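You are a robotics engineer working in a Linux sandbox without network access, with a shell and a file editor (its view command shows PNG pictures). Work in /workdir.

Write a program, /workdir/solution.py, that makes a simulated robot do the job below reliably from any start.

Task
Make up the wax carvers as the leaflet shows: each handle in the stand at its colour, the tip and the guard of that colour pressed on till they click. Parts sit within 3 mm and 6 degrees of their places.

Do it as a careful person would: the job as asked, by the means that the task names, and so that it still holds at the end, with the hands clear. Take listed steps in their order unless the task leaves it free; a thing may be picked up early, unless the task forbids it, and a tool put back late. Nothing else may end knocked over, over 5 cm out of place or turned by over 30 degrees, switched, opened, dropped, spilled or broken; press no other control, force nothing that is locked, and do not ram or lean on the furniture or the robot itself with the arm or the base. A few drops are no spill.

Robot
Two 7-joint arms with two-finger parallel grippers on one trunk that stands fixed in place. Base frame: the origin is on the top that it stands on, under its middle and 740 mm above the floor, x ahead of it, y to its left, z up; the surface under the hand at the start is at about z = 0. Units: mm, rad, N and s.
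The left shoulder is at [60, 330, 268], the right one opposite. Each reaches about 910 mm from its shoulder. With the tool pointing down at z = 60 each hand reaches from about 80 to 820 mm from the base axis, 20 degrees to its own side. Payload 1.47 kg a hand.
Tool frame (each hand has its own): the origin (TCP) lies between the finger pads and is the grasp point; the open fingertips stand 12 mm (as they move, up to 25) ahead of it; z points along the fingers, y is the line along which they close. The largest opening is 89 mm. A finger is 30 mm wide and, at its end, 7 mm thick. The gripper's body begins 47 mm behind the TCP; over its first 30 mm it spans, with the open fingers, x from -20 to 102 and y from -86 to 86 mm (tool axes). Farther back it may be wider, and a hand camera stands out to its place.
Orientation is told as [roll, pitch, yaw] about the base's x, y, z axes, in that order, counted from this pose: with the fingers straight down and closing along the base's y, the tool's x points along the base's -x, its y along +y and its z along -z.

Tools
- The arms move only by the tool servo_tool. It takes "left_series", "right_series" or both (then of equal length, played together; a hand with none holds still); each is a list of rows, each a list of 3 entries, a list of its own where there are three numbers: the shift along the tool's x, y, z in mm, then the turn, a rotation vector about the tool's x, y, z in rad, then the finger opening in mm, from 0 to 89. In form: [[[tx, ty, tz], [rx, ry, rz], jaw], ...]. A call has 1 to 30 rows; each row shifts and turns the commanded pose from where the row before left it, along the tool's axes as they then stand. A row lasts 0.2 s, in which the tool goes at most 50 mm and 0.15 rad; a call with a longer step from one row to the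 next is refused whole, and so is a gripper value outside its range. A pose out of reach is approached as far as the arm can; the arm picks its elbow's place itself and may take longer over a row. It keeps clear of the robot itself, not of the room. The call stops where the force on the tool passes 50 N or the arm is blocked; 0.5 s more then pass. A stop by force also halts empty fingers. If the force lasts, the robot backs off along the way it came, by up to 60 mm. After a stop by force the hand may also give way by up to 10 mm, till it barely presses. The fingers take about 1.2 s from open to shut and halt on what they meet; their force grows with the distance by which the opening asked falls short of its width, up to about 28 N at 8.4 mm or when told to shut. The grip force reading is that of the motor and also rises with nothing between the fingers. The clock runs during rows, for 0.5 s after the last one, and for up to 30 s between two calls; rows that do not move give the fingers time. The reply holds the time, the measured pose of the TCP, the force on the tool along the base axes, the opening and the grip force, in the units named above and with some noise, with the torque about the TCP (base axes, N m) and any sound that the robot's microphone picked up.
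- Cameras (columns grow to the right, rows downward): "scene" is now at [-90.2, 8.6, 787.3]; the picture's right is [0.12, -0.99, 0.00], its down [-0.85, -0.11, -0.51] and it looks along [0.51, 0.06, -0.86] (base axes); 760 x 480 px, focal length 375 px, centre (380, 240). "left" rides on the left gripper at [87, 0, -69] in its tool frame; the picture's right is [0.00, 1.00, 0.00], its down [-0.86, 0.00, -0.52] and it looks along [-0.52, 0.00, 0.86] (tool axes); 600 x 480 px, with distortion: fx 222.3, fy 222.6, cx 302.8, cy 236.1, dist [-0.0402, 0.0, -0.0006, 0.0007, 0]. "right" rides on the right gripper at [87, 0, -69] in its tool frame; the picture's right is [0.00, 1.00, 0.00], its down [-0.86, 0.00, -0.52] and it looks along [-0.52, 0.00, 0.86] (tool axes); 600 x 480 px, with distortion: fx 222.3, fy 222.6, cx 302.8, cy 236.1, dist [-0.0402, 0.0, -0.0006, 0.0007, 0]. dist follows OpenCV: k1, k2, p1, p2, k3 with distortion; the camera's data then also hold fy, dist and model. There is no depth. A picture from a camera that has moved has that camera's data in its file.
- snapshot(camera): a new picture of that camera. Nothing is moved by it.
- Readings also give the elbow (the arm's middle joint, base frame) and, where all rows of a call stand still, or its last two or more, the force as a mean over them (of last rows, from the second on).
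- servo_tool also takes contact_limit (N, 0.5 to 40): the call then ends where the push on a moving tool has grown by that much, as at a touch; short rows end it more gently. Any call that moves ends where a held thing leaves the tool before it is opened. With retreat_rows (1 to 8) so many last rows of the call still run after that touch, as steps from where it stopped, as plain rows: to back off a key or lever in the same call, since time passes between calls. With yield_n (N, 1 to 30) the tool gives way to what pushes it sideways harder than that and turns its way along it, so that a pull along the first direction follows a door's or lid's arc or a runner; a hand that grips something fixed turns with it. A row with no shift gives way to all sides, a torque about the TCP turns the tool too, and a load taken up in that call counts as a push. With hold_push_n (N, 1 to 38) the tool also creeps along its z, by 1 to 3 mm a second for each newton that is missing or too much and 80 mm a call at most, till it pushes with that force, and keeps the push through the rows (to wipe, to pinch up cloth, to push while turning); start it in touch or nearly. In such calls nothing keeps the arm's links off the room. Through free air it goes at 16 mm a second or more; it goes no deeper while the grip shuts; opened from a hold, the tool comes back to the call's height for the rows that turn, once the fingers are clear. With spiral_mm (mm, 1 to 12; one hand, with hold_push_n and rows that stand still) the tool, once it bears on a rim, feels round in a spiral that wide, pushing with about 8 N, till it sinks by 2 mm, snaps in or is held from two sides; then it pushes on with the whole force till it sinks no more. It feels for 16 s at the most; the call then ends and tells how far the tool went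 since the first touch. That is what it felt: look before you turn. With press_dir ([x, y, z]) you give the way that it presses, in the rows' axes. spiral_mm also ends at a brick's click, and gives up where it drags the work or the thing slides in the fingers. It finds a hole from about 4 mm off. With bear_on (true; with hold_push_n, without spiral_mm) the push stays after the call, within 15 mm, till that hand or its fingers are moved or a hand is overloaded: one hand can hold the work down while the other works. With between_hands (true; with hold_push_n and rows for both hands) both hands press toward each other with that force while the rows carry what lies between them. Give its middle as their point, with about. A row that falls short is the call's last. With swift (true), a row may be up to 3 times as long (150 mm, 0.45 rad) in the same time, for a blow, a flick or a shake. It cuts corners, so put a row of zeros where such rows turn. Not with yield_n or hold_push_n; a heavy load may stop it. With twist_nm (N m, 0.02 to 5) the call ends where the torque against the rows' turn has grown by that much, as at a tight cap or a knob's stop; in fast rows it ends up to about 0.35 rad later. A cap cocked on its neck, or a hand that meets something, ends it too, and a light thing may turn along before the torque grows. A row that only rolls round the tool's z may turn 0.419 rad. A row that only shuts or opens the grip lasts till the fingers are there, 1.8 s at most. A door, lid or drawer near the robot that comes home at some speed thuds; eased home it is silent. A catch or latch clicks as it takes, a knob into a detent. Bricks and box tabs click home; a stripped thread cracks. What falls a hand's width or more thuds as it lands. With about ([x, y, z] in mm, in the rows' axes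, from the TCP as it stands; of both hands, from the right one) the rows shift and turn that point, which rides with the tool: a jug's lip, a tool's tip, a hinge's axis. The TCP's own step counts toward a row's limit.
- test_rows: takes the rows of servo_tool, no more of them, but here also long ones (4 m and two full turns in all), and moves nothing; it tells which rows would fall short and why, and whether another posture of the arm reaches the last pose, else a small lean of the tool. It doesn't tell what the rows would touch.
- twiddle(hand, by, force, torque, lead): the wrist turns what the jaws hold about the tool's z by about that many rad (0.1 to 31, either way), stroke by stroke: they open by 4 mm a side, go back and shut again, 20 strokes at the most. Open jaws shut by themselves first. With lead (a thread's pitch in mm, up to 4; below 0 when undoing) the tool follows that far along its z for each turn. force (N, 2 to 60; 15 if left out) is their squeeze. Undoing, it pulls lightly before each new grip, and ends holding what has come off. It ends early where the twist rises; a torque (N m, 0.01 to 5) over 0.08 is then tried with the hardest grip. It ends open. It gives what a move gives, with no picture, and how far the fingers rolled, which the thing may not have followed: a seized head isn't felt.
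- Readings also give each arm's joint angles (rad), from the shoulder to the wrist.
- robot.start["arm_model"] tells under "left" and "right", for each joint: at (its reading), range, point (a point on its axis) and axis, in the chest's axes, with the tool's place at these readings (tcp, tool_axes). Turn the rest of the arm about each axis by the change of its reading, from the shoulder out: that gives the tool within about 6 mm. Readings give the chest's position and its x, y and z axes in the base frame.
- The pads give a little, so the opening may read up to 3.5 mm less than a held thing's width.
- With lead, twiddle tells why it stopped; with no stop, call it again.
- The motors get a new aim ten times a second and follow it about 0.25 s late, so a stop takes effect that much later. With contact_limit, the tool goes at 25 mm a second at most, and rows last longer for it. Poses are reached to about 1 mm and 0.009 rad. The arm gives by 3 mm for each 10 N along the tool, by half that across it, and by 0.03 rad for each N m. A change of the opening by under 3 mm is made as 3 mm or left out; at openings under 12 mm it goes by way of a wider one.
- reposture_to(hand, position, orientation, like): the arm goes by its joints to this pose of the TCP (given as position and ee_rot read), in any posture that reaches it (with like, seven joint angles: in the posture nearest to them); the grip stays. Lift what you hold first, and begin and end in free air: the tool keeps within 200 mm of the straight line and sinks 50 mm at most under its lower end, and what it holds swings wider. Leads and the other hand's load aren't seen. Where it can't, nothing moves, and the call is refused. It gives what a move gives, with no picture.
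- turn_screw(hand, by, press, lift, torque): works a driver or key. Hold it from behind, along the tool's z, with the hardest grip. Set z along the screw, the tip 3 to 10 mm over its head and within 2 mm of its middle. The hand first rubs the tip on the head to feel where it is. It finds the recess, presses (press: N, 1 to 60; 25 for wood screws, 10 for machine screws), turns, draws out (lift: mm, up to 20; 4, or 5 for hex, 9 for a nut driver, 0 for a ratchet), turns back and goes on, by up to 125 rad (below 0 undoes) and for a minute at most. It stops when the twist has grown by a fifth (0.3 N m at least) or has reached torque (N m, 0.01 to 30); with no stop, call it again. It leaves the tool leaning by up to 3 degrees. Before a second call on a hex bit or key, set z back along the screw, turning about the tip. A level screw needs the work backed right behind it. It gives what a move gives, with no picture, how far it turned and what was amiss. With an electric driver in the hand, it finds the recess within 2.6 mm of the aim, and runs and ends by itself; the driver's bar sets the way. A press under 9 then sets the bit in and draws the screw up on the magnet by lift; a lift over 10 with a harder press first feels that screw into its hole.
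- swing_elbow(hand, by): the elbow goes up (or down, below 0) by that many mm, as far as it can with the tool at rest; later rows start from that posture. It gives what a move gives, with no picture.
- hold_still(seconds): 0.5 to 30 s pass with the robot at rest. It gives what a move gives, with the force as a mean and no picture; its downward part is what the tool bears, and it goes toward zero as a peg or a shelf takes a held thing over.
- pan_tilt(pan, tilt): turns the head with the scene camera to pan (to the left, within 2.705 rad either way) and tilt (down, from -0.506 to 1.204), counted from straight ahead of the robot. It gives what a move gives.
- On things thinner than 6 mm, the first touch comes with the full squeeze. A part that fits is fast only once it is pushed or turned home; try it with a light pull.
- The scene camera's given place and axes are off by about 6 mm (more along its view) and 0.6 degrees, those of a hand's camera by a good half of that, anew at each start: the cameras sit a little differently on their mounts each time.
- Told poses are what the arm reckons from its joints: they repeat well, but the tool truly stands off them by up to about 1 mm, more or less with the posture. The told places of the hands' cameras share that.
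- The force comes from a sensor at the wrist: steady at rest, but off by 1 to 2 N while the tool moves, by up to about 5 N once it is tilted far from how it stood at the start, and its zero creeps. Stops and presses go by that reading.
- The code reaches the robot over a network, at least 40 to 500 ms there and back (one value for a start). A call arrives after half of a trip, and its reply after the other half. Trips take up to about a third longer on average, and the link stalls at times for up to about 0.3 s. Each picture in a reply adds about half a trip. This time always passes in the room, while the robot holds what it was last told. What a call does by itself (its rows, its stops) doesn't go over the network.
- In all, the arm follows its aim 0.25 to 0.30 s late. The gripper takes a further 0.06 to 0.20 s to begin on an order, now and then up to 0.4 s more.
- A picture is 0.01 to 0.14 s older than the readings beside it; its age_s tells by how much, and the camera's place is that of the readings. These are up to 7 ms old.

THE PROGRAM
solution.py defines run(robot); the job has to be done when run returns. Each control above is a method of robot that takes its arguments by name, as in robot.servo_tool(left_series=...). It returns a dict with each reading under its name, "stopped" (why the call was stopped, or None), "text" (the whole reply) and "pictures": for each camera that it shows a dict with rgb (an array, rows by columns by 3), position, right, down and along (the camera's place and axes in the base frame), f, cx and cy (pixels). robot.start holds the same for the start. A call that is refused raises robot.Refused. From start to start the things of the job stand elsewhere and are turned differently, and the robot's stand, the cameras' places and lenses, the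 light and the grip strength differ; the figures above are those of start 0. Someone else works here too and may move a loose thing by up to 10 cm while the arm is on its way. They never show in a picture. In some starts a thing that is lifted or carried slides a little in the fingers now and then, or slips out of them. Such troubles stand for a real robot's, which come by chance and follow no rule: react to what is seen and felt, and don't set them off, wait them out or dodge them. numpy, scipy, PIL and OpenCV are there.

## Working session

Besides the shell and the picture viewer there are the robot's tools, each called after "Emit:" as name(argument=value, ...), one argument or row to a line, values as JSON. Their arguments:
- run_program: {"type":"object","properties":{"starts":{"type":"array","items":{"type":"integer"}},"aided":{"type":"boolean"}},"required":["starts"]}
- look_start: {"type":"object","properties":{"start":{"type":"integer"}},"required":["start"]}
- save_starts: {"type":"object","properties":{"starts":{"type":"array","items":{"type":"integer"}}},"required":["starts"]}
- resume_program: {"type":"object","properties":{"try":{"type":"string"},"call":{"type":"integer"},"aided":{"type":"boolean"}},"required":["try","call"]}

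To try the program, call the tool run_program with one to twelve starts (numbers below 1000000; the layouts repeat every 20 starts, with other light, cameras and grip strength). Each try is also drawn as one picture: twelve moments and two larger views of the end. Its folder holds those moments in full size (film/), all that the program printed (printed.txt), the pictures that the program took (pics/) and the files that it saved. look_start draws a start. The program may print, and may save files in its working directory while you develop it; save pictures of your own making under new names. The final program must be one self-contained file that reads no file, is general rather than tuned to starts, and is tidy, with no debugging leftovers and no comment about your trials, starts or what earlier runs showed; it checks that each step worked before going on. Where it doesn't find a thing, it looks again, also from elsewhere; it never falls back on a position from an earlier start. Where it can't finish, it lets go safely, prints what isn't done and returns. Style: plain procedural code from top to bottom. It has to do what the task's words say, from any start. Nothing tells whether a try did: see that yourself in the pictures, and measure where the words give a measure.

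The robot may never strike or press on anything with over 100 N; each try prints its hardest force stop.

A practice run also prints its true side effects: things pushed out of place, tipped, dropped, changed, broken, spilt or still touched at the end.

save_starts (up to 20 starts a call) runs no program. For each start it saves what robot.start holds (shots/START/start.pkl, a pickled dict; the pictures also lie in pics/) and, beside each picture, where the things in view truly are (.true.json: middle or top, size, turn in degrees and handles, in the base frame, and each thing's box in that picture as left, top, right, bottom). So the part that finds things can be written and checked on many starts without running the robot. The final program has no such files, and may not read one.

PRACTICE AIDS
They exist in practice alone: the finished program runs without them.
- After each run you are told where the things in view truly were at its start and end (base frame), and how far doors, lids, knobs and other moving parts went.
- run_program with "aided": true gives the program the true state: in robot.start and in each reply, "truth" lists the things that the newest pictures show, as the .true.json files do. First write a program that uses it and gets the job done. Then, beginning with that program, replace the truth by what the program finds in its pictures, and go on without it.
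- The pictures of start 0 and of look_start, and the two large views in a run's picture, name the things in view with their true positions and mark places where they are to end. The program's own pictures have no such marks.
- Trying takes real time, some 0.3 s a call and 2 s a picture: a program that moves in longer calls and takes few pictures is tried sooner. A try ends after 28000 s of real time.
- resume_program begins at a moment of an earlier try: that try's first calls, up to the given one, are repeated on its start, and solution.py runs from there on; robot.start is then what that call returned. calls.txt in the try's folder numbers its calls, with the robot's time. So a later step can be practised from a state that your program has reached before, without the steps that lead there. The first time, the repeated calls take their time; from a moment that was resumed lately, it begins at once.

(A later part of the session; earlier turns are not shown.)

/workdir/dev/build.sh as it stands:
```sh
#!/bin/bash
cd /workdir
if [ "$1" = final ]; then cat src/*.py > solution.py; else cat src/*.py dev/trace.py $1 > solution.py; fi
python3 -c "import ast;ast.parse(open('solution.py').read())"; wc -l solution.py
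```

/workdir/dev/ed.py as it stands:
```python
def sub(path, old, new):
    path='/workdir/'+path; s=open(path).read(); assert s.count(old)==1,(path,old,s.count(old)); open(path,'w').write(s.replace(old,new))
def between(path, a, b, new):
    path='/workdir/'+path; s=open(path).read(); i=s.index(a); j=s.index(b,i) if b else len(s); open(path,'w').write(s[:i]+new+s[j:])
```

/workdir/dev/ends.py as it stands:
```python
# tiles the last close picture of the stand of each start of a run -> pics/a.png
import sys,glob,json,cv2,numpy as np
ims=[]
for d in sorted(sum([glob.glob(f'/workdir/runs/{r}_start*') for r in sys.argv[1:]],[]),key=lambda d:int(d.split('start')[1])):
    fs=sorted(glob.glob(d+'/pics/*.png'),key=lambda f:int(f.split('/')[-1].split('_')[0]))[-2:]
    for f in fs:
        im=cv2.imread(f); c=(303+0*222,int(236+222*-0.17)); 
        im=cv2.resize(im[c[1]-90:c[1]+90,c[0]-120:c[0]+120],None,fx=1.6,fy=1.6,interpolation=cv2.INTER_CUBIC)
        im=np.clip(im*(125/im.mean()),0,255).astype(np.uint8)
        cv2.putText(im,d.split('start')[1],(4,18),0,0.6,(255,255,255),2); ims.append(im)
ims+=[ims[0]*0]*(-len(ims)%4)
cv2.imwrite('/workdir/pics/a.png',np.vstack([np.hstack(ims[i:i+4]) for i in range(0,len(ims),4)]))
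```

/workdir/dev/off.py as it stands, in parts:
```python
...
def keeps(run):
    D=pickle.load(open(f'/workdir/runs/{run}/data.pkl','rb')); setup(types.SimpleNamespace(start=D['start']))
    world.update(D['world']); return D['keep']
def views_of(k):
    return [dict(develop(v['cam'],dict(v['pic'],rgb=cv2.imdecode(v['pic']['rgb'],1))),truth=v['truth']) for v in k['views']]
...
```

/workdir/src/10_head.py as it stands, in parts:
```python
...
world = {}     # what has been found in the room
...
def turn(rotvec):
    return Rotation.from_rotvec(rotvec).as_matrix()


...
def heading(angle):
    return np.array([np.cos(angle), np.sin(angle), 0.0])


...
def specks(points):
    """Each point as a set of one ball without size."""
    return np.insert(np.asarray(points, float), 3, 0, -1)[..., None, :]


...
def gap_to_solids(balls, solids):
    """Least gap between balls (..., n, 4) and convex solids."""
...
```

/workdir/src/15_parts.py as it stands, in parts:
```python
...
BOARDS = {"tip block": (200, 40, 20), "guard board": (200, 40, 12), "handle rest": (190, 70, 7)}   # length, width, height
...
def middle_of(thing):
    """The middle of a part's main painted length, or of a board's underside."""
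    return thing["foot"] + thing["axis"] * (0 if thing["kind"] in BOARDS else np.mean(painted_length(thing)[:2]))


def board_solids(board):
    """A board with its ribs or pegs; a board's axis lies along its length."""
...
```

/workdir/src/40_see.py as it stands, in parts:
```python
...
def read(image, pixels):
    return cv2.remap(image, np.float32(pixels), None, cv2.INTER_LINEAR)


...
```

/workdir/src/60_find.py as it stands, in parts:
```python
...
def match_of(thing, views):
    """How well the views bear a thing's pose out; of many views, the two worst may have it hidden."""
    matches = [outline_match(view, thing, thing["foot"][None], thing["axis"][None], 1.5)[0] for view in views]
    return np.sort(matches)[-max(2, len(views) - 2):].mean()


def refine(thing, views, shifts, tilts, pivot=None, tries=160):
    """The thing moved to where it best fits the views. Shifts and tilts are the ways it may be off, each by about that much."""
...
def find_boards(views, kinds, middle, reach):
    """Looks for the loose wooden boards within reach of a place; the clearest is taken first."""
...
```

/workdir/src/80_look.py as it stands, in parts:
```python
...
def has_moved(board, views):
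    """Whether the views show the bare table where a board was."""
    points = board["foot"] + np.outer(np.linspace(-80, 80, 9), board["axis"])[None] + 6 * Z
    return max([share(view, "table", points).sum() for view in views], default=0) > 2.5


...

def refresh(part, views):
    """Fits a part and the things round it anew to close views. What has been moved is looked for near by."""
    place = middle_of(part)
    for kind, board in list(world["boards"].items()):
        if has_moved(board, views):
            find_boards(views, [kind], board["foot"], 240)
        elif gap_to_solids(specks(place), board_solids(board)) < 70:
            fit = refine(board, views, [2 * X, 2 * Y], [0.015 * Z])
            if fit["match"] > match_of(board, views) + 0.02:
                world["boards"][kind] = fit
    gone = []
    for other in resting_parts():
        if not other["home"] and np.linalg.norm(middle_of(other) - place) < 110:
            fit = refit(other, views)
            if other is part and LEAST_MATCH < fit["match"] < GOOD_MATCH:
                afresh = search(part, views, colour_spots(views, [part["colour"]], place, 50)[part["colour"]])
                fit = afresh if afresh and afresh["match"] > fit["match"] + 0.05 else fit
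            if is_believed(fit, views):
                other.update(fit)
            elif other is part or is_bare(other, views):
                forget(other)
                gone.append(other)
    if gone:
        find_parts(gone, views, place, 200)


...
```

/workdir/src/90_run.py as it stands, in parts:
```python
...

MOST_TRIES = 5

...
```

View /workdir/pics/a.png

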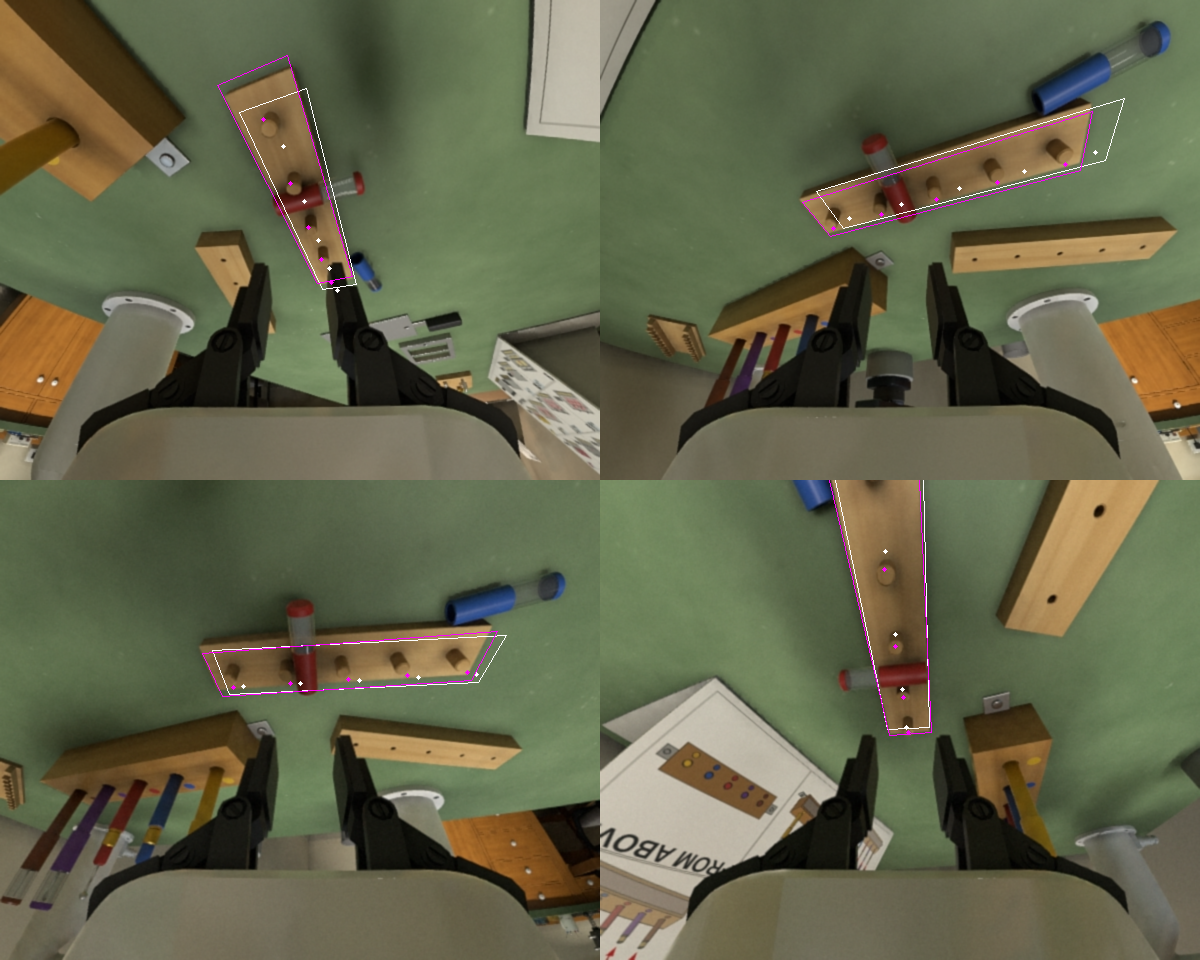

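```bash
cd /workdir && cat > dev/x17.py <<'EOF'
exec(open('/workdir/dev/off.py').read())
import os
rng=np.random.default_rng(1)
def old(board,views):
    fit=refine(board,views,[2*X,2*Y],[0.015*Z])
    return fit if fit['match']>match_of(board,views)+0.02 else board
def new(board,views,spreads=(3,10)):
    ways=np.array([board['axis'],np.cross(Z,board['axis'])/2])
    fit=max((refine(board,views,s*ways,[0.005*s*Z]) for s in spreads),key=lambda f:f['match'])
    return fit if fit['match']>match_of(board,views)+0.02 else board
R=[]
runs=[p.split('/')[-2] for p in sorted(glob.glob('/workdir/runs/0[23]*/data.pkl'))]
n=0
for run in runs[::-1]:
    try: K=[k for k in keeps(run) if k['tag']=='refresh' and any('board' in t['name'] or 'block' in t['name'] or 'rest' in t['name'] for v in k['views'] for t in v['truth'])]
    except Exception as e: continue
    for k in K[::2][:4]:
        V=views_of(k)
        if not V: continue
        T={t['name']:t for v in V for t in v['truth'] if t['name'] in BOARDS}
        for name,t in T.items():
            b=dict(kind=name,foot=np.array([*t['centre'][:2],0.]),axis=heading(np.radians(t['yaw'])))
            if gap_to_solids(specks(middle_of(k['part'])),board_solids(b))>30: continue
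            row=[]
            for d in (0,12*rng.choice([-1,1])):
                g=dict(b,foot=b['foot']+d*b['axis']+(d!=0)*rng.normal()*2*np.cross(Z,b['axis']),axis=turn((d!=0)*rng.normal()*0.03*Z)@b['axis'])
                for f in (old,new):
                    r=f(g,V); row.append(np.linalg.norm(r['foot']-b['foot']))
            R.append(row); print(run,name,np.round(row,1),flush=True); n+=1
    if n>60: break
R=np.array(R); print(np.median(R,0),np.percentile(R,90,axis=0),R.max(0))
EOF
timeout 560 python3 dev/x17.py | tail -70
```

```text
029_start55 handle rest [ 1.5  1.5 12.3  1.5]
029_start55 handle rest [ 1.4  1.4 11.4  1.4]
029_start55 handle rest [ 1.5  1.5 12.1  1.6]
029_start55 tip block [ 1.5  1.5 11.8  1.5]
029_start53 handle rest [1.9 1.9 9.4 6.3]
029_start53 handle rest [ 0.   0.  11.6  0.1]
029_start53 handle rest [ 0.   1.5 12.5  0.7]
029_start53 tip block [ 0.   0.  12.4  0.4]
029_start49 handle rest [ 0.   0.  14.1  0.5]
029_start49 handle rest [ 0.4  0.4 11.2  0.3]
029_start49 handle rest [ 1.3  1.3 13.5  1.3]
029_start41 handle rest [ 0.   0.  12.4  0.6]
029_start41 handle rest [0.8 0.9 9.  0.8]
029_start41 handle rest [ 0.7  0.7 12.   0.7]
029_start41 tip block [ 0.   0.  11.5  1. ]
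025_start55 handle rest [ 1.3  1.5 16.2  2.1]
025_start55 handle rest [ 0.   0.  11.3  0.3]
025_start55 handle rest [ 0.   0.7 12.   0.7]
025_start55 tip block [ 0.8  0.8 10.4  0.7]
025_start53 handle rest [ 1.9  2.  10.   6.3]
025_start53 handle rest [ 0.   0.  16.4  0.1]
025_start53 handle rest [ 0.8  2.6 13.6  2.8]
025_start53 tip block [ 1.3  1.3 11.3  1.3]
025_start49 handle rest [ 0.   0.  14.3  0.6]
025_start49 handle rest [ 0.   0.  12.   0.3]
025_start49 handle rest [ 1.8  1.8 11.3  1.8]
025_start46 handle rest [ 0.   0.  10.8 22. ]
025_start46 handle rest [ 0.   0.  10.3  1.8]
025_start46 handle rest [1.3 2.  9.9 2.6]
025_start46 tip block [0.  0.  1.7 1.4]
022_start52 handle rest [ 0.   0.  11.7  0.9]
022_start52 handle rest [ 1.5  1.5 10.3  1.3]
022_start52 handle rest [1.1 1.7 8.1 1.7]
022_start52 tip block [0.  0.  8.8 0.9]
022_start50 handle rest [ 0.   0.  13.5  1.1]
022_start50 handle rest [ 0.4  0.5 11.1  0.5]
022_start50 handle rest [ 2.   2.  13.   1.9]
022_start50 tip block [ 0.7  0.7 11.4  0.7]
022_start49 handle rest [ 0.   0.  14.   0.6]
022_start49 handle rest [ 0.   0.  12.5  0.5]
022_start49 handle rest [ 2.1  2.2 13.7  2.2]
022_start49 tip block [ 1.1  1.1 11.2  1.1]
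022_start46 handle rest [ 0.   0.  16.4 19.8]
022_start46 handle rest [ 0.   2.7 10.8  0.9]
022_start46 handle rest [ 0.   0.  10.8  3. ]
022_start46 tip block [ 0.   0.  10.3  0.7]
022_start44 handle rest [ 1.3  1.3 12.   1.3]
022_start44 handle rest [1.9 1.9 9.  2. ]
022_start44 handle rest [ 1.9  1.9 12.   2. ]
022_start44 tip block [ 0.   0.  11.6  0.4]
022_start43 handle rest [ 0.   0.  10.9  0.8]
022_start43 handle rest [0.  0.  7.6 0.2]
022_start43 handle rest [ 0.   0.  12.9  1.2]
022_start43 tip block [0.4 0.4 9.4 0.4]
[ 0.18  0.58 11.56  1.06] [ 1.86  1.95 13.92  2.75] [ 2.12  2.65 16.42 21.96]
```

```bash
cd /workdir && python3 - <<'EOF'
exec(open('/workdir/dev/ed.py').read())
between('src/80_look.py', 'def refresh(part, views):', '    gone = []', '''def follow_board(board, views):
    """A board as close views show it. The fingers may have shifted it, and a shift along its length shows only at its ends."""
    for spread in (3, 10):
        fit = refine(board, views, [spread * board["axis"], spread / 2 * np.cross(Z, board["axis"])], [0.005 * spread * Z])
        if fit["match"] > match_of(board, views) + 0.02:
            board = fit
    return board


def refresh(part, views):
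    """Fits a part and the things round it anew to close views. What has been moved is looked for near by."""
    place = middle_of(part)
    for kind, board in list(world["boards"].items()):
        if has_moved(board, views):
            find_boards(views, [kind], board["foot"], 240)
        elif gap_to_solids(specks(place), board_solids(board)) < 70:
            world["boards"][kind] = follow_board(board, views)
''')
sub('src/90_run.py','MOST_TRIES = 5','MOST_TRIES = 10')
EOF
sed -n '/^def follow_board/,/^def survey/p' src/80_look.py; sed -i 's/^def new(board,views,spreads=(3,10)):/def new(b,v): return follow_board(b,v)\ndef new0(board,views,spreads=(3,10)):/' dev/x17.py; timeout 500 python3 dev/x17.py | awk '{print}' | tail -1; python3 dev/ends.py 034
```

```text
def follow_board(board, views):
    """A board as close views show it. The fingers may have shifted it, and a shift along its length shows only at its ends."""
    for spread in (3, 10):
        fit = refine(board, views, [spread * board["axis"], spread / 2 * np.cross(Z, board["axis"])], [0.005 * spread * Z])
        if fit["match"] > match_of(board, views) + 0.02:
            board = fit
    return board


def refresh(part, views):
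    """Fits a part and the things round it anew to close views. What has been moved is looked for near by."""
    place = middle_of(part)
    for kind, board in list(world["boards"].items()):
        if has_moved(board, views):
            find_boards(views, [kind], board["foot"], 240)
        elif gap_to_solids(specks(place), board_solids(board)) < 70:
            world["boards"][kind] = follow_board(board, views)
    gone = []
    for other in resting_parts():
        if not other["home"] and np.linalg.norm(middle_of(other) - place) < 110:
            fit = refit(other, views)
            if other is part and LEAST_MATCH < fit["match"] < GOOD_MATCH:
                afresh = search(part, views, colour_spots(views, [part["colour"]], place, 50)[part["colour"]])
                fit = afresh if afresh and afresh["match"] > fit["match"] + 0.05 else fit
            if is_believed(fit, views):
                other.update(fit)
            elif other is part or is_bare(other, views):
                forget(other)
                gone.append(other)
    if gone:
        find_parts(gone, views, place, 200)


def survey():
[ 0.18  0.56 11.56  1.17] [ 1.86  1.95 13.92  8.97] [ 2.12  2.65 16.42 21.07]
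```

View /workdir/pics/a.png

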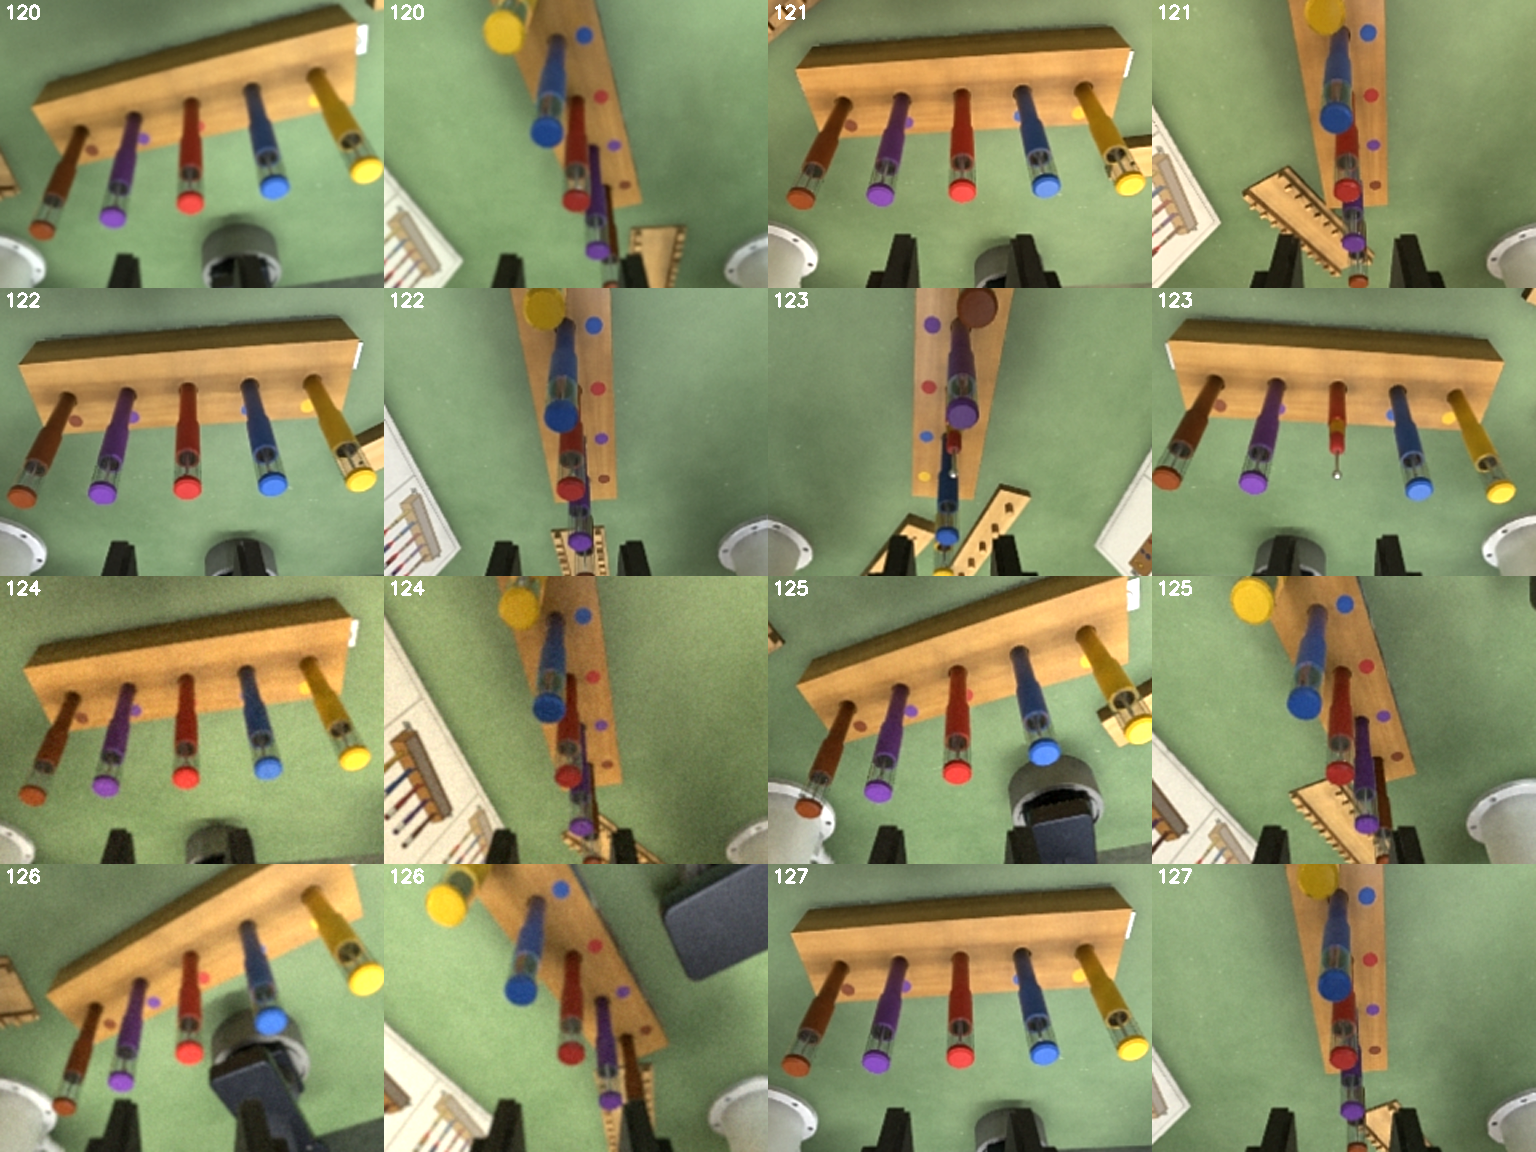

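```bash
cd /workdir && python3 - <<'EOF'
exec(open('/workdir/dev/ed.py').read())
between('src/80_look.py', '    for spread in (3, 10):', '\n\ndef refresh', '''    ways = np.array([board["axis"], np.cross(Z, board["axis"]) / 2])
    fit = max((refine(board, views, spread * ways, [0.005 * spread * Z]) for spread in (3, 10)), key=lambda fit: fit["match"])
    return fit if fit["match"] > match_of(board, views) + 0.02 else board
''')
EOF
sed -n '/^def follow_board/,/^def refresh/p' src/80_look.py; timeout 500 python3 dev/x17.py | tail -1; python3 dev/lint.py; dev/build.sh final
```

```text
def follow_board(board, views):
    """A board as close views show it. The fingers may have shifted it, and a shift along its length shows only at its ends."""
    ways = np.array([board["axis"], np.cross(Z, board["axis"]) / 2])
    fit = max((refine(board, views, spread * ways, [0.005 * spread * Z]) for spread in (3, 10)), key=lambda fit: fit["match"])
    return fit if fit["match"] > match_of(board, views) + 0.02 else board


def refresh(part, views):
[ 0.18  0.58 11.56  1.06] [ 1.86  1.95 13.92  2.75] [ 2.12  2.65 16.42 21.96]
unused globals ['run']
long lines []
blank runs []
1983 solution.py
```

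Emit:
run_program(
  starts=[128,129,130,131,132,133,134,143],
)

```text
start 128: the program ran to its end; ended at 903 s after 568 calls; force stops 0; side effects: none; picture: runs/035_start128/film.png
truly, at the start (base frame, mm): needle carver handle middle [275.0, 367.0, 23.0], turned -102.0 degrees; spoon carver handle middle [298.0, 472.0, 23.0], turned -102.0 degrees; ball carver handle middle [267.0, 332.0, 23.0], turned -102.0 degrees; hook carver handle middle [291.0, 438.0, 23.0], turned -102.0 degrees; loop carver handle middle [283.0, 402.0, 23.0], turned -102.0 degrees; tip guard middle [277.0, -99.0, 20.0], turned -166.0 degrees; tip guard middle [382.0, -184.0, 8.0], turned -28.0 degrees; tip guard middle [355.0, -128.0, 8.0], turned -101.0 degrees; tip guard middle [299.0, -289.0, 8.0], turned -112.0 degrees; tip guard middle [307.0, -48.0, 15.0], turned -53.0 degrees; handle rest middle [278.0, 404.0, 11.0], turned -102.0 degrees; carver set leaflet middle [506.0, 248.0, 133.0], turned -92.0 degrees; guard board middle [261.0, -140.0, 14.0], turned -95.0 degrees
truly, at the end (base frame, mm): needle carver handle middle [195.0, 246.0, 59.0], turned 7.0 degrees; spoon carver handle middle [195.0, 198.0, 59.0], turned -12.0 degrees; ball carver handle middle [195.0, 150.0, 59.0], turned 6.0 degrees; hook carver handle middle [195.0, 102.0, 59.0], turned 0.0 degrees; loop carver handle middle [195.0, 54.0, 59.0], turned 8.0 degrees; tip guard middle [195.0, 246.0, 125.0], turned 180.0 degrees; spoon tip middle [195.0, 198.0, 123.0], turned 162.0 degrees; tip guard middle [195.0, 198.0, 125.0], turned -90.0 degrees; ball tip middle [195.0, 150.0, 121.0], turned -4.0 degrees; tip guard middle [195.0, 150.0, 125.0], turned 90.0 degrees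; hook tip middle [195.0, 102.0, 123.0], turned 176.0 degrees; tip guard middle [195.0, 102.0, 125.0], turned 90.0 degrees; loop tip middle [195.0, 54.0, 123.0], turned -33.0 degrees; tip guard middle [195.0, 54.0, 125.0], turned 67.0 degrees
all five carvers are made up

start 129: the program ran to its end; ended at 998 s after 603 calls; force stops 0; side effects: none; picture: runs/035_start129/film.png
truly, at the start (base frame, mm): needle carver handle middle [306.0, 172.0, 23.0], turned -95.0 degrees; spoon carver handle middle [315.0, 279.0, 23.0], turned -95.0 degrees; ball carver handle middle [302.0, 136.0, 23.0], turned -95.0 degrees; hook carver handle middle [312.0, 244.0, 23.0], turned -95.0 degrees; loop carver handle middle [309.0, 207.0, 23.0], turned -95.0 degrees; needle tip middle [152.0, -255.0, 36.0], turned -85.0 degrees; tip guard middle [381.0, -236.0, 8.0], turned 127.0 degrees; spoon tip middle [159.0, -335.0, 36.0], turned -85.0 degrees; tip guard middle [389.0, -312.0, 8.0], turned 126.0 degrees; ball tip middle [145.0, -175.0, 34.0], turned -85.0 degrees; tip guard middle [260.0, -284.0, 20.0], turned 9.0 degrees; hook tip middle [156.0, -295.0, 36.0], turned -85.0 degrees; tip guard middle [319.0, -423.0, 8.0], turned -58.0 degrees; loop tip middle [149.0, -215.0, 36.0], turned -85.0 degrees; tip guard middle [359.0, -152.0, 8.0], turned -97.0 degrees; carver set leaflet middle [503.0, 80.0, 133.0], turned -85.0 degrees
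truly, at the end (base frame, mm): needle carver handle middle [195.0, 96.0, 59.0], turned 11.0 degrees; spoon carver handle middle [195.0, 48.0, 59.0], turned 11.0 degrees; ball carver handle middle [195.0, 0.0, 59.0], turned 12.0 degrees; hook carver handle middle [195.0, -48.0, 59.0], turned 10.0 degrees; loop carver handle middle [195.0, -96.0, 59.0], turned 11.0 degrees; needle tip middle [195.0, 96.0, 123.0], turned -174.0 degrees; tip guard middle [195.0, 96.0, 125.0], turned 91.0 degrees; spoon tip middle [195.0, 48.0, 124.0], turned -84.0 degrees; tip guard middle [195.0, 48.0, 125.0], turned 76.0 degrees; ball tip middle [195.0, 0.0, 121.0], turned 76.0 degrees; tip guard middle [195.0, 0.0, 125.0], turned -179.0 degrees; hook tip middle [195.0, -48.0, 123.0], turned -102.0 degrees; tip guard middle [195.0, -48.0, 125.0], turned -90.0 degrees; loop tip middle [195.0, -96.0, 123.0], turned -10.0 degrees; tip guard middle [195.0, -96.0, 125.0], turned 90.0 degrees
all five carvers are made up

start 130: the program ran to its end; ended at 960 s after 581 calls; force stops 0; side effects: none; picture: runs/035_start130/film.png
truly, at the start (base frame, mm): needle carver handle middle [401.0, 325.0, 23.0], turned -65.0 degrees; spoon carver handle middle [355.0, 423.0, 23.0], turned -65.0 degrees; ball carver handle middle [417.0, 293.0, 23.0], turned -65.0 degrees; hook carver handle middle [370.0, 391.0, 23.0], turned -65.0 degrees; loop carver handle middle [386.0, 358.0, 23.0], turned -65.0 degrees; needle tip middle [231.0, -214.0, 36.0], turned -54.0 degrees; tip guard middle [495.0, -187.0, 8.0], turned -23.0 degrees; spoon tip middle [279.0, -278.0, 36.0], turned -54.0 degrees; tip guard middle [346.0, -188.0, 8.0], turned -156.0 degrees; ball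 tip middle [184.0, -149.0, 34.0], turned -54.0 degrees; tip guard middle [475.0, -229.0, 8.0], turned -123.0 degrees; hook tip middle [255.0, -246.0, 36.0], turned -54.0 degrees; tip guard middle [457.0, -343.0, 8.0], turned 14.0 degrees; loop tip middle [208.0, -182.0, 36.0], turned -54.0 degrees; tip guard middle [477.0, -151.0, 8.0], turned -15.0 degrees; carver set leaflet middle [601.0, 76.0, 133.0], turned -88.0 degrees
truly, at the end (base frame, mm): needle carver handle middle [295.0, 146.0, 59.0], turned 5.0 degrees; spoon carver handle middle [295.0, 98.0, 59.0], turned -11.0 degrees; ball carver handle middle [295.0, 50.0, 59.0], turned 11.0 degrees; hook carver handle middle [295.0, 2.0, 59.0], turned -3.0 degrees; loop carver handle middle [295.0, -45.0, 59.0], turned -3.0 degrees; tip guard middle [295.0, 146.0, 125.0], turned -90.0 degrees; spoon tip middle [295.0, 98.0, 123.0], turned -71.0 degrees; tip guard middle [295.0, 98.0, 125.0], turned 73.0 degrees; ball tip middle [295.0, 50.0, 121.0], turned 7.0 degrees; tip guard middle [295.0, 50.0, 125.0], turned -91.0 degrees; hook tip middle [295.0, 2.0, 123.0], turned -23.0 degrees; tip guard middle [295.0, 3.0, 125.0], turned -90.0 degrees; loop tip middle [295.0, -46.0, 123.0], turned -112.0 degrees; tip guard middle [295.0, -45.0, 125.0], turned 89.0 degrees
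all five carvers are made up

start 131: the program ran to its end; ended at 1535 s after 822 calls; force stops 0; side effects: none; picture: runs/035_start131/film.png
truly, at the start (base frame, mm): needle carver handle middle [374.0, 262.0, 23.0], turned -95.0 degrees; spoon carver handle middle [384.0, 369.0, 23.0], turned -95.0 degrees; ball carver handle middle [370.0, 226.0, 23.0], turned -95.0 degrees; hook carver handle middle [381.0, 334.0, 23.0], turned -95.0 degrees; loop carver handle middle [377.0, 298.0, 23.0], turned -95.0 degrees; needle tip middle [200.0, -263.0, 36.0], turned -72.0 degrees; tip guard middle [452.0, -156.0, 8.0], turned -69.0 degrees; spoon tip middle [224.0, -340.0, 36.0], turned -72.0 degrees; tip guard middle [401.0, -265.0, 8.0], turned 66.0 degrees; ball tip middle [175.0, -187.0, 34.0], turned -72.0 degrees; tip guard middle [463.0, -210.0, 8.0], turned 28.0 degrees; hook tip middle [212.0, -302.0, 36.0], turned -72.0 degrees; tip guard middle [463.0, -351.0, 8.0], turned 133.0 degrees; loop tip middle [187.0, -225.0, 36.0], turned -72.0 degrees; tip guard middle [427.0, -89.0, 8.0], turned 0.0 degrees; carver set leaflet middle [582.0, 161.0, 133.0], turned -99.0 degrees
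truly, at the end (base frame, mm): needle carver handle middle [295.0, 146.0, 59.0], turned 11.0 degrees; spoon carver handle middle [295.0, 98.0, 59.0], turned -11.0 degrees; ball carver handle middle [295.0, 50.0, 59.0], turned 3.0 degrees; hook carver handle middle [295.0, 2.0, 59.0], turned -11.0 degrees; loop carver handle middle [295.0, -46.0, 59.0], turned -11.0 degrees; tip guard middle [295.0, 146.0, 125.0], turned 22.0 degrees; spoon tip middle [294.0, 98.0, 123.0], turned 3.0 degrees; tip guard middle [295.0, 98.0, 125.0], turned 157.0 degrees; ball tip middle [295.0, 50.0, 122.0], turned 3.0 degrees; tip guard middle [295.0, 50.0, 125.0], turned -90.0 degrees; hook tip middle [295.0, 3.0, 123.0], turned 3.0 degrees; tip guard middle [295.0, 2.0, 125.0], turned 91.0 degrees; loop tip middle [295.0, -46.0, 123.0], turned 16.0 degrees; tip guard middle [295.0, -46.0, 125.0], turned -110.0 degrees
setback with the brown guard: the left arm was stopped (left hand): the held thing left the tool; the commanded pose is now the measured one
setback with the yellow guard: the right arm was stopped (right hand): the held thing left the tool; the commanded pose is now the measured one
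setback with the brown guard: the left arm was stopped (left hand): the held thing left the tool; the commanded pose is now the measured one
setback with the yellow guard: the right arm was stopped (right hand): the held thing left the tool; the commanded pose is now the measured one
all five carvers are made up

start 132: the program ran to its end; ended at 849 s after 574 calls; force stops 0; side effects: none; picture: runs/035_start132/film.png
truly, at the start (base frame, mm): needle carver handle middle [257.0, 300.0, 23.0], turned -57.0 degrees; spoon carver handle middle [197.0, 390.0, 23.0], turned -57.0 degrees; ball carver handle middle [276.0, 270.0, 23.0], turned -57.0 degrees; hook carver handle middle [216.0, 361.0, 23.0], turned -57.0 degrees; loop carver handle middle [237.0, 330.0, 23.0], turned -57.0 degrees; needle tip middle [238.0, -143.0, 36.0], turned -66.0 degrees; tip guard middle [423.0, -216.0, 8.0], turned 62.0 degrees; spoon tip middle [271.0, -216.0, 36.0], turned -66.0 degrees; tip guard middle [377.0, -319.0, 44.0], turned -78.0 degrees; ball tip middle [205.0, -70.0, 34.0], turned -66.0 degrees; tip guard middle [427.0, -261.0, 8.0], turned -50.0 degrees; hook tip middle [254.0, -179.0, 36.0], turned -66.0 degrees; tip guard middle [424.0, -335.0, 8.0], turned 30.0 degrees; loop tip middle [221.0, -106.0, 36.0], turned -66.0 degrees; tip guard middle [405.0, -58.0, 8.0], turned 64.0 degrees; carver set leaflet middle [578.0, 146.0, 133.0], turned -79.0 degrees
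truly, at the end (base frame, mm): needle carver handle middle [295.0, 146.0, 59.0], turned 10.0 degrees; spoon carver handle middle [295.0, 98.0, 59.0], turned -94.0 degrees; ball carver handle middle [295.0, 50.0, 59.0], turned 3.0 degrees; hook carver handle middle [295.0, 2.0, 59.0], turned -12.0 degrees; loop carver handle middle [295.0, -46.0, 59.0], turned 13.0 degrees; tip guard middle [295.0, 146.0, 125.0], turned -88.0 degrees; spoon tip middle [295.0, 98.0, 123.0], turned -80.0 degrees; tip guard middle [295.0, 98.0, 125.0], turned -77.0 degrees; ball tip middle [295.0, 50.0, 121.0], turned -6.0 degrees; tip guard middle [295.0, 50.0, 125.0], turned 67.0 degrees; hook tip middle [295.0, 2.0, 123.0], turned -157.0 degrees; tip guard middle [295.0, 2.0, 125.0], turned -157.0 degrees; loop tip middle [295.0, -46.0, 124.0], turned -138.0 degrees; tip guard middle [295.0, -46.0, 125.0], turned -89.0 degrees
all five carvers are made up

start 133: the program ran to its end; ended at 964 s after 603 calls; force stops 0; side effects: none; picture: runs/035_start133/film.png
truly, at the start (base frame, mm): needle carver handle middle [377.0, 248.0, 23.0], turned -119.0 degrees; spoon carver handle middle [429.0, 343.0, 23.0], turned -119.0 degrees; ball carver handle middle [360.0, 217.0, 23.0], turned -119.0 degrees; hook carver handle middle [412.0, 312.0, 23.0], turned -119.0 degrees; loop carver handle middle [394.0, 280.0, 23.0], turned -119.0 degrees; needle tip middle [257.0, -275.0, 36.0], turned -128.0 degrees; tip guard middle [392.0, -199.0, 20.0], turned 144.0 degrees; spoon tip middle [208.0, -338.0, 36.0], turned -128.0 degrees; tip guard middle [495.0, -222.0, 8.0], turned 54.0 degrees; ball tip middle [306.0, -211.0, 34.0], turned -128.0 degrees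; tip guard middle [404.0, -289.0, 19.0], turned -96.0 degrees; hook tip middle [233.0, -306.0, 36.0], turned -128.0 degrees; tip guard middle [455.0, -303.0, 15.0], turned 74.0 degrees; loop tip middle [282.0, -243.0, 36.0], turned -128.0 degrees; tip guard middle [486.0, -36.0, 8.0], turned 25.0 degrees; carver set leaflet middle [613.0, 112.0, 133.0], turned -89.0 degrees
truly, at the end (base frame, mm): needle carver handle middle [295.0, 146.0, 59.0], turned 11.0 degrees; spoon carver handle middle [295.0, 98.0, 59.0], turned -11.0 degrees; ball carver handle middle [295.0, 50.0, 59.0], turned -4.0 degrees; hook carver handle middle [295.0, 2.0, 59.0], turned -10.0 degrees; loop carver handle middle [295.0, -46.0, 59.0], turned 11.0 degrees; tip guard middle [295.0, 146.0, 125.0], turned 112.0 degrees; spoon tip middle [296.0, 98.0, 123.0], turned -50.0 degrees; tip guard middle [295.0, 98.0, 125.0], turned -84.0 degrees; ball tip middle [295.0, 51.0, 121.0], turned -171.0 degrees; tip guard middle [295.0, 50.0, 125.0], turned -111.0 degrees; hook tip middle [295.0, 2.0, 123.0], turned -9.0 degrees; tip guard middle [295.0, 2.0, 125.0], turned -111.0 degrees; tip guard middle [295.0, -46.0, 125.0], turned 90.0 degrees
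all five carvers are made up

start 134: the program ran to its end; ended at 1090 s after 608 calls; force stops 0; side effects: none; picture: runs/035_start134/film.png
truly, at the start (base frame, mm): needle carver handle middle [277.0, 305.0, 23.0], turned -98.0 degrees; spoon carver handle middle [293.0, 412.0, 23.0], turned -98.0 degrees; ball carver handle middle [272.0, 269.0, 23.0], turned -98.0 degrees; hook carver handle middle [288.0, 377.0, 23.0], turned -98.0 degrees; loop carver handle middle [283.0, 340.0, 23.0], turned -98.0 degrees; needle tip middle [244.0, -186.0, 36.0], turned -75.0 degrees; tip guard middle [431.0, -166.0, 8.0], turned 163.0 degrees; spoon tip middle [265.0, -263.0, 36.0], turned -75.0 degrees; tip guard middle [491.0, -213.0, 8.0], turned -48.0 degrees; ball tip middle [223.0, -109.0, 34.0], turned -75.0 degrees; tip guard middle [378.0, -238.0, 20.0], turned -126.0 degrees; hook tip middle [254.0, -225.0, 36.0], turned -75.0 degrees; tip guard middle [467.0, -347.0, 8.0], turned 8.0 degrees; loop tip middle [234.0, -147.0, 36.0], turned -75.0 degrees; tip guard middle [466.0, -177.0, 8.0], turned -167.0 degrees; guard board middle [369.0, -252.0, 14.0], turned -94.0 degrees
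truly, at the end (base frame, mm): needle carver handle middle [295.0, 146.0, 59.0], turned 8.0 degrees; spoon carver handle middle [295.0, 98.0, 59.0], turned -13.0 degrees; ball carver handle middle [295.0, 50.0, 59.0], turned 12.0 degrees; hook carver handle middle [295.0, 2.0, 59.0], turned -12.0 degrees; loop carver handle middle [295.0, -45.0, 59.0], turned -10.0 degrees; tip guard middle [295.0, 146.0, 125.0], turned -159.0 degrees; spoon tip middle [295.0, 98.0, 123.0], turned -89.0 degrees; tip guard middle [295.0, 98.0, 125.0], turned -113.0 degrees; ball tip middle [295.0, 50.0, 122.0], turned -150.0 degrees; tip guard middle [295.0, 50.0, 125.0], turned 67.0 degrees; hook tip middle [295.0, 2.0, 123.0], turned -165.0 degrees; tip guard middle [295.0, 2.0, 125.0], turned -90.0 degrees; loop tip middle [295.0, -45.0, 123.0], turned -103.0 degrees; tip guard middle [295.0, -45.0, 125.0], turned -110.0 degrees
setback with the purple guard: the right arm was stopped (right hand): the held thing left the tool; the commanded pose is now the measured one
all five carvers are made up

start 143: the program ran to its end; ended at 984 s after 642 calls; force stops 0; side effects: none; picture: runs/035_start143/film.png
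truly, at the start (base frame, mm): needle carver handle middle [324.0, 260.0, 23.0], turned -61.0 degrees; spoon carver handle middle [271.0, 354.0, 23.0], turned -61.0 degrees; ball carver handle middle [341.0, 229.0, 23.0], turned -61.0 degrees; hook carver handle middle [288.0, 324.0, 23.0], turned -61.0 degrees; loop carver handle middle [306.0, 292.0, 23.0], turned -61.0 degrees; needle tip middle [231.0, -350.0, 36.0], turned -116.0 degrees; tip guard middle [406.0, -167.0, 8.0], turned 42.0 degrees; spoon tip middle [195.0, -422.0, 36.0], turned -116.0 degrees; tip guard middle [411.0, -338.0, 8.0], turned 61.0 degrees; ball tip middle [267.0, -278.0, 34.0], turned -116.0 degrees; tip guard middle [372.0, -269.0, 20.0], turned -12.0 degrees; hook tip middle [213.0, -386.0, 36.0], turned -116.0 degrees; tip guard middle [371.0, -386.0, 8.0], turned -87.0 degrees; loop tip middle [249.0, -314.0, 36.0], turned -116.0 degrees; tip guard middle [472.0, -150.0, 8.0], turned -103.0 degrees; guard board middle [355.0, -291.0, 14.0], turned -103.0 degrees
truly, at the end (base frame, mm): needle carver handle middle [295.0, 46.0, 59.0], turned 9.0 degrees; spoon carver handle middle [295.0, -2.0, 59.0], turned 5.0 degrees; ball carver handle middle [295.0, -50.0, 59.0], turned 8.0 degrees; hook carver handle middle [295.0, -98.0, 59.0], turned 4.0 degrees; loop carver handle middle [295.0, -146.0, 59.0], turned 11.0 degrees; needle tip middle [295.0, 46.0, 123.0], turned -12.0 degrees; tip guard middle [295.0, 46.0, 125.0], turned -91.0 degrees; spoon tip middle [295.0, -2.0, 123.0], turned -86.0 degrees; tip guard middle [295.0, -2.0, 125.0], turned -90.0 degrees; ball tip middle [295.0, -50.0, 122.0], turned -163.0 degrees; tip guard middle [295.0, -50.0, 125.0], turned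 -112.0 degrees; hook tip middle [295.0, -98.0, 123.0], turned -163.0 degrees; tip guard middle [295.0, -98.0, 125.0], turned -108.0 degrees; loop tip middle [295.0, -146.0, 124.0], turned -41.0 degrees; tip guard middle [295.0, -146.0, 125.0], turned 88.0 degrees
setback with the brown guard: the other hand didn't get hold of it
all five carvers are made up
```

```bash
cd /workdir && cat src/*.py | cmp - solution.py && cmp solution.py runs/035_start128/solution.py && echo same && python3 dev/ends.py 035
```

```text
same
```

View /workdir/pics/a.png

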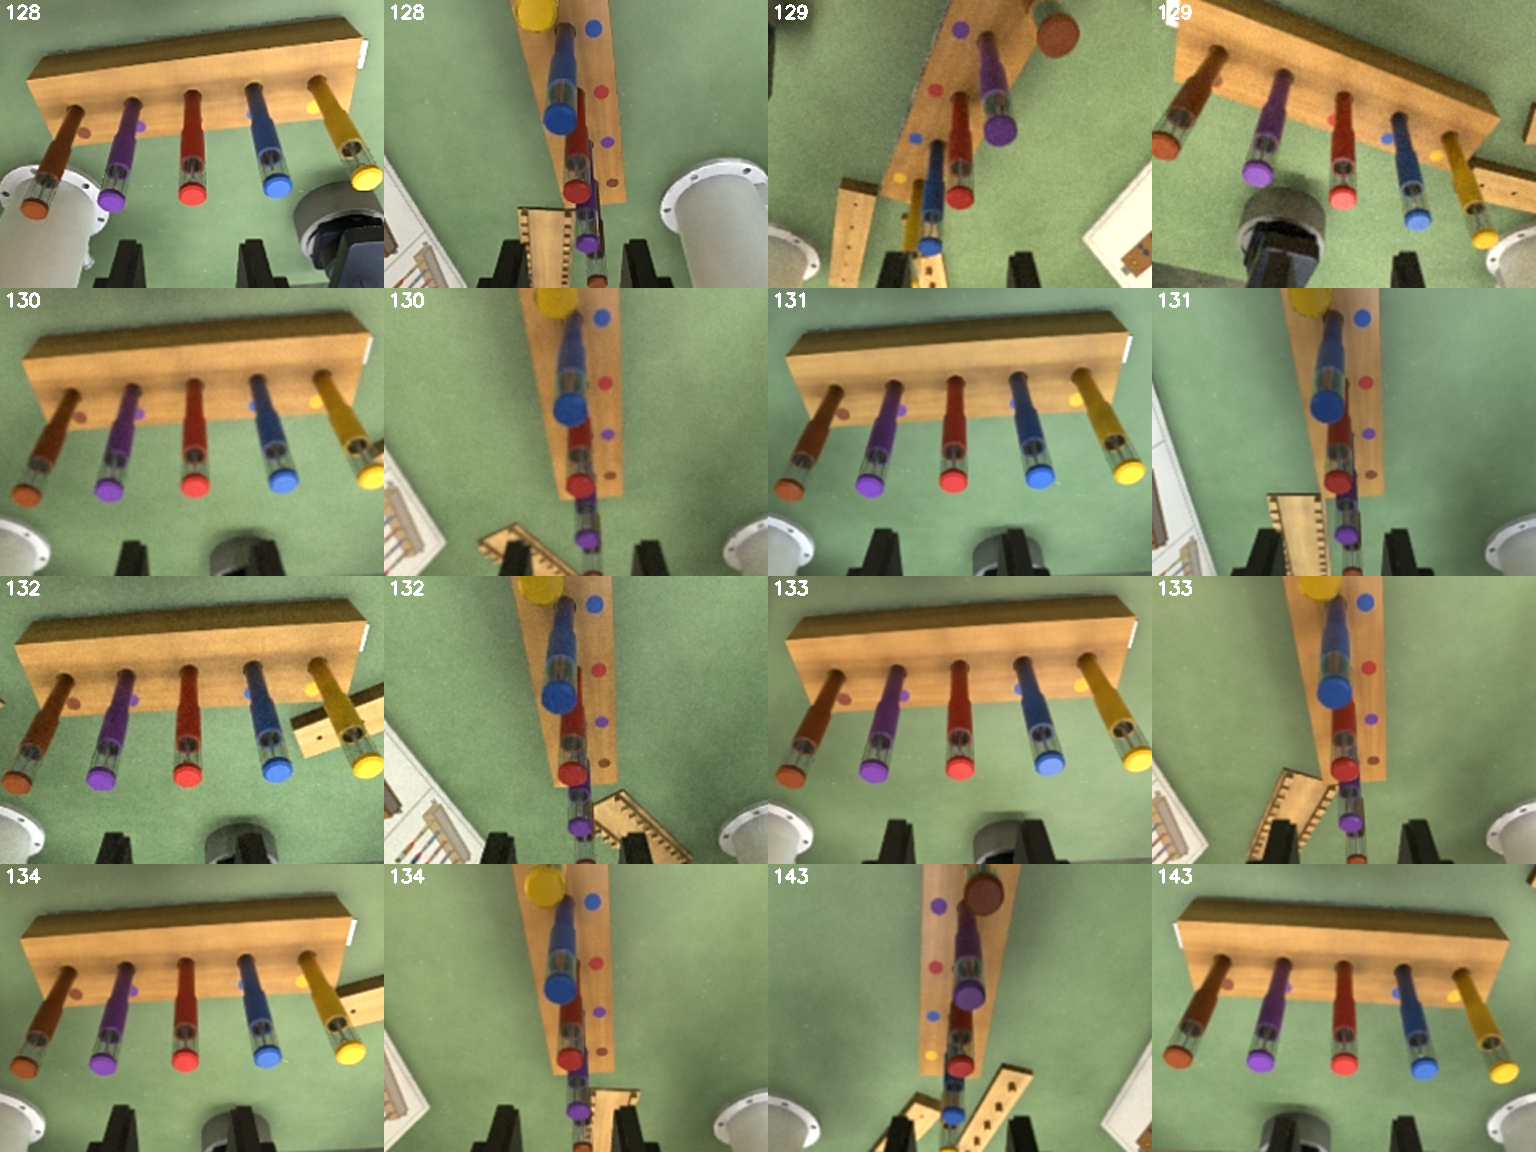

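```bash
cd /workdir && cmp solution.py runs/035_start128/solution.py && echo same && ls runs | sed 's/.*start//' | sort -n | uniq | tr '\n' ' '
```

```text
same
0 1 2 5 6 7 11 14 16 20 21 22 23 24 25 26 27 28 29 30 31 32 33 34 35 36 37 38 40 41 43 44 46 48 49 50 52 53 55 56 66 69 73 75 76 77 78 79 96 100 101 102 103 104 105 106 107 108 109 110 111 112 113 114 115 116 117 118 119 120 121 122 123 124 125 126 127 128 129 130 131 132 133 134 136 143 
```

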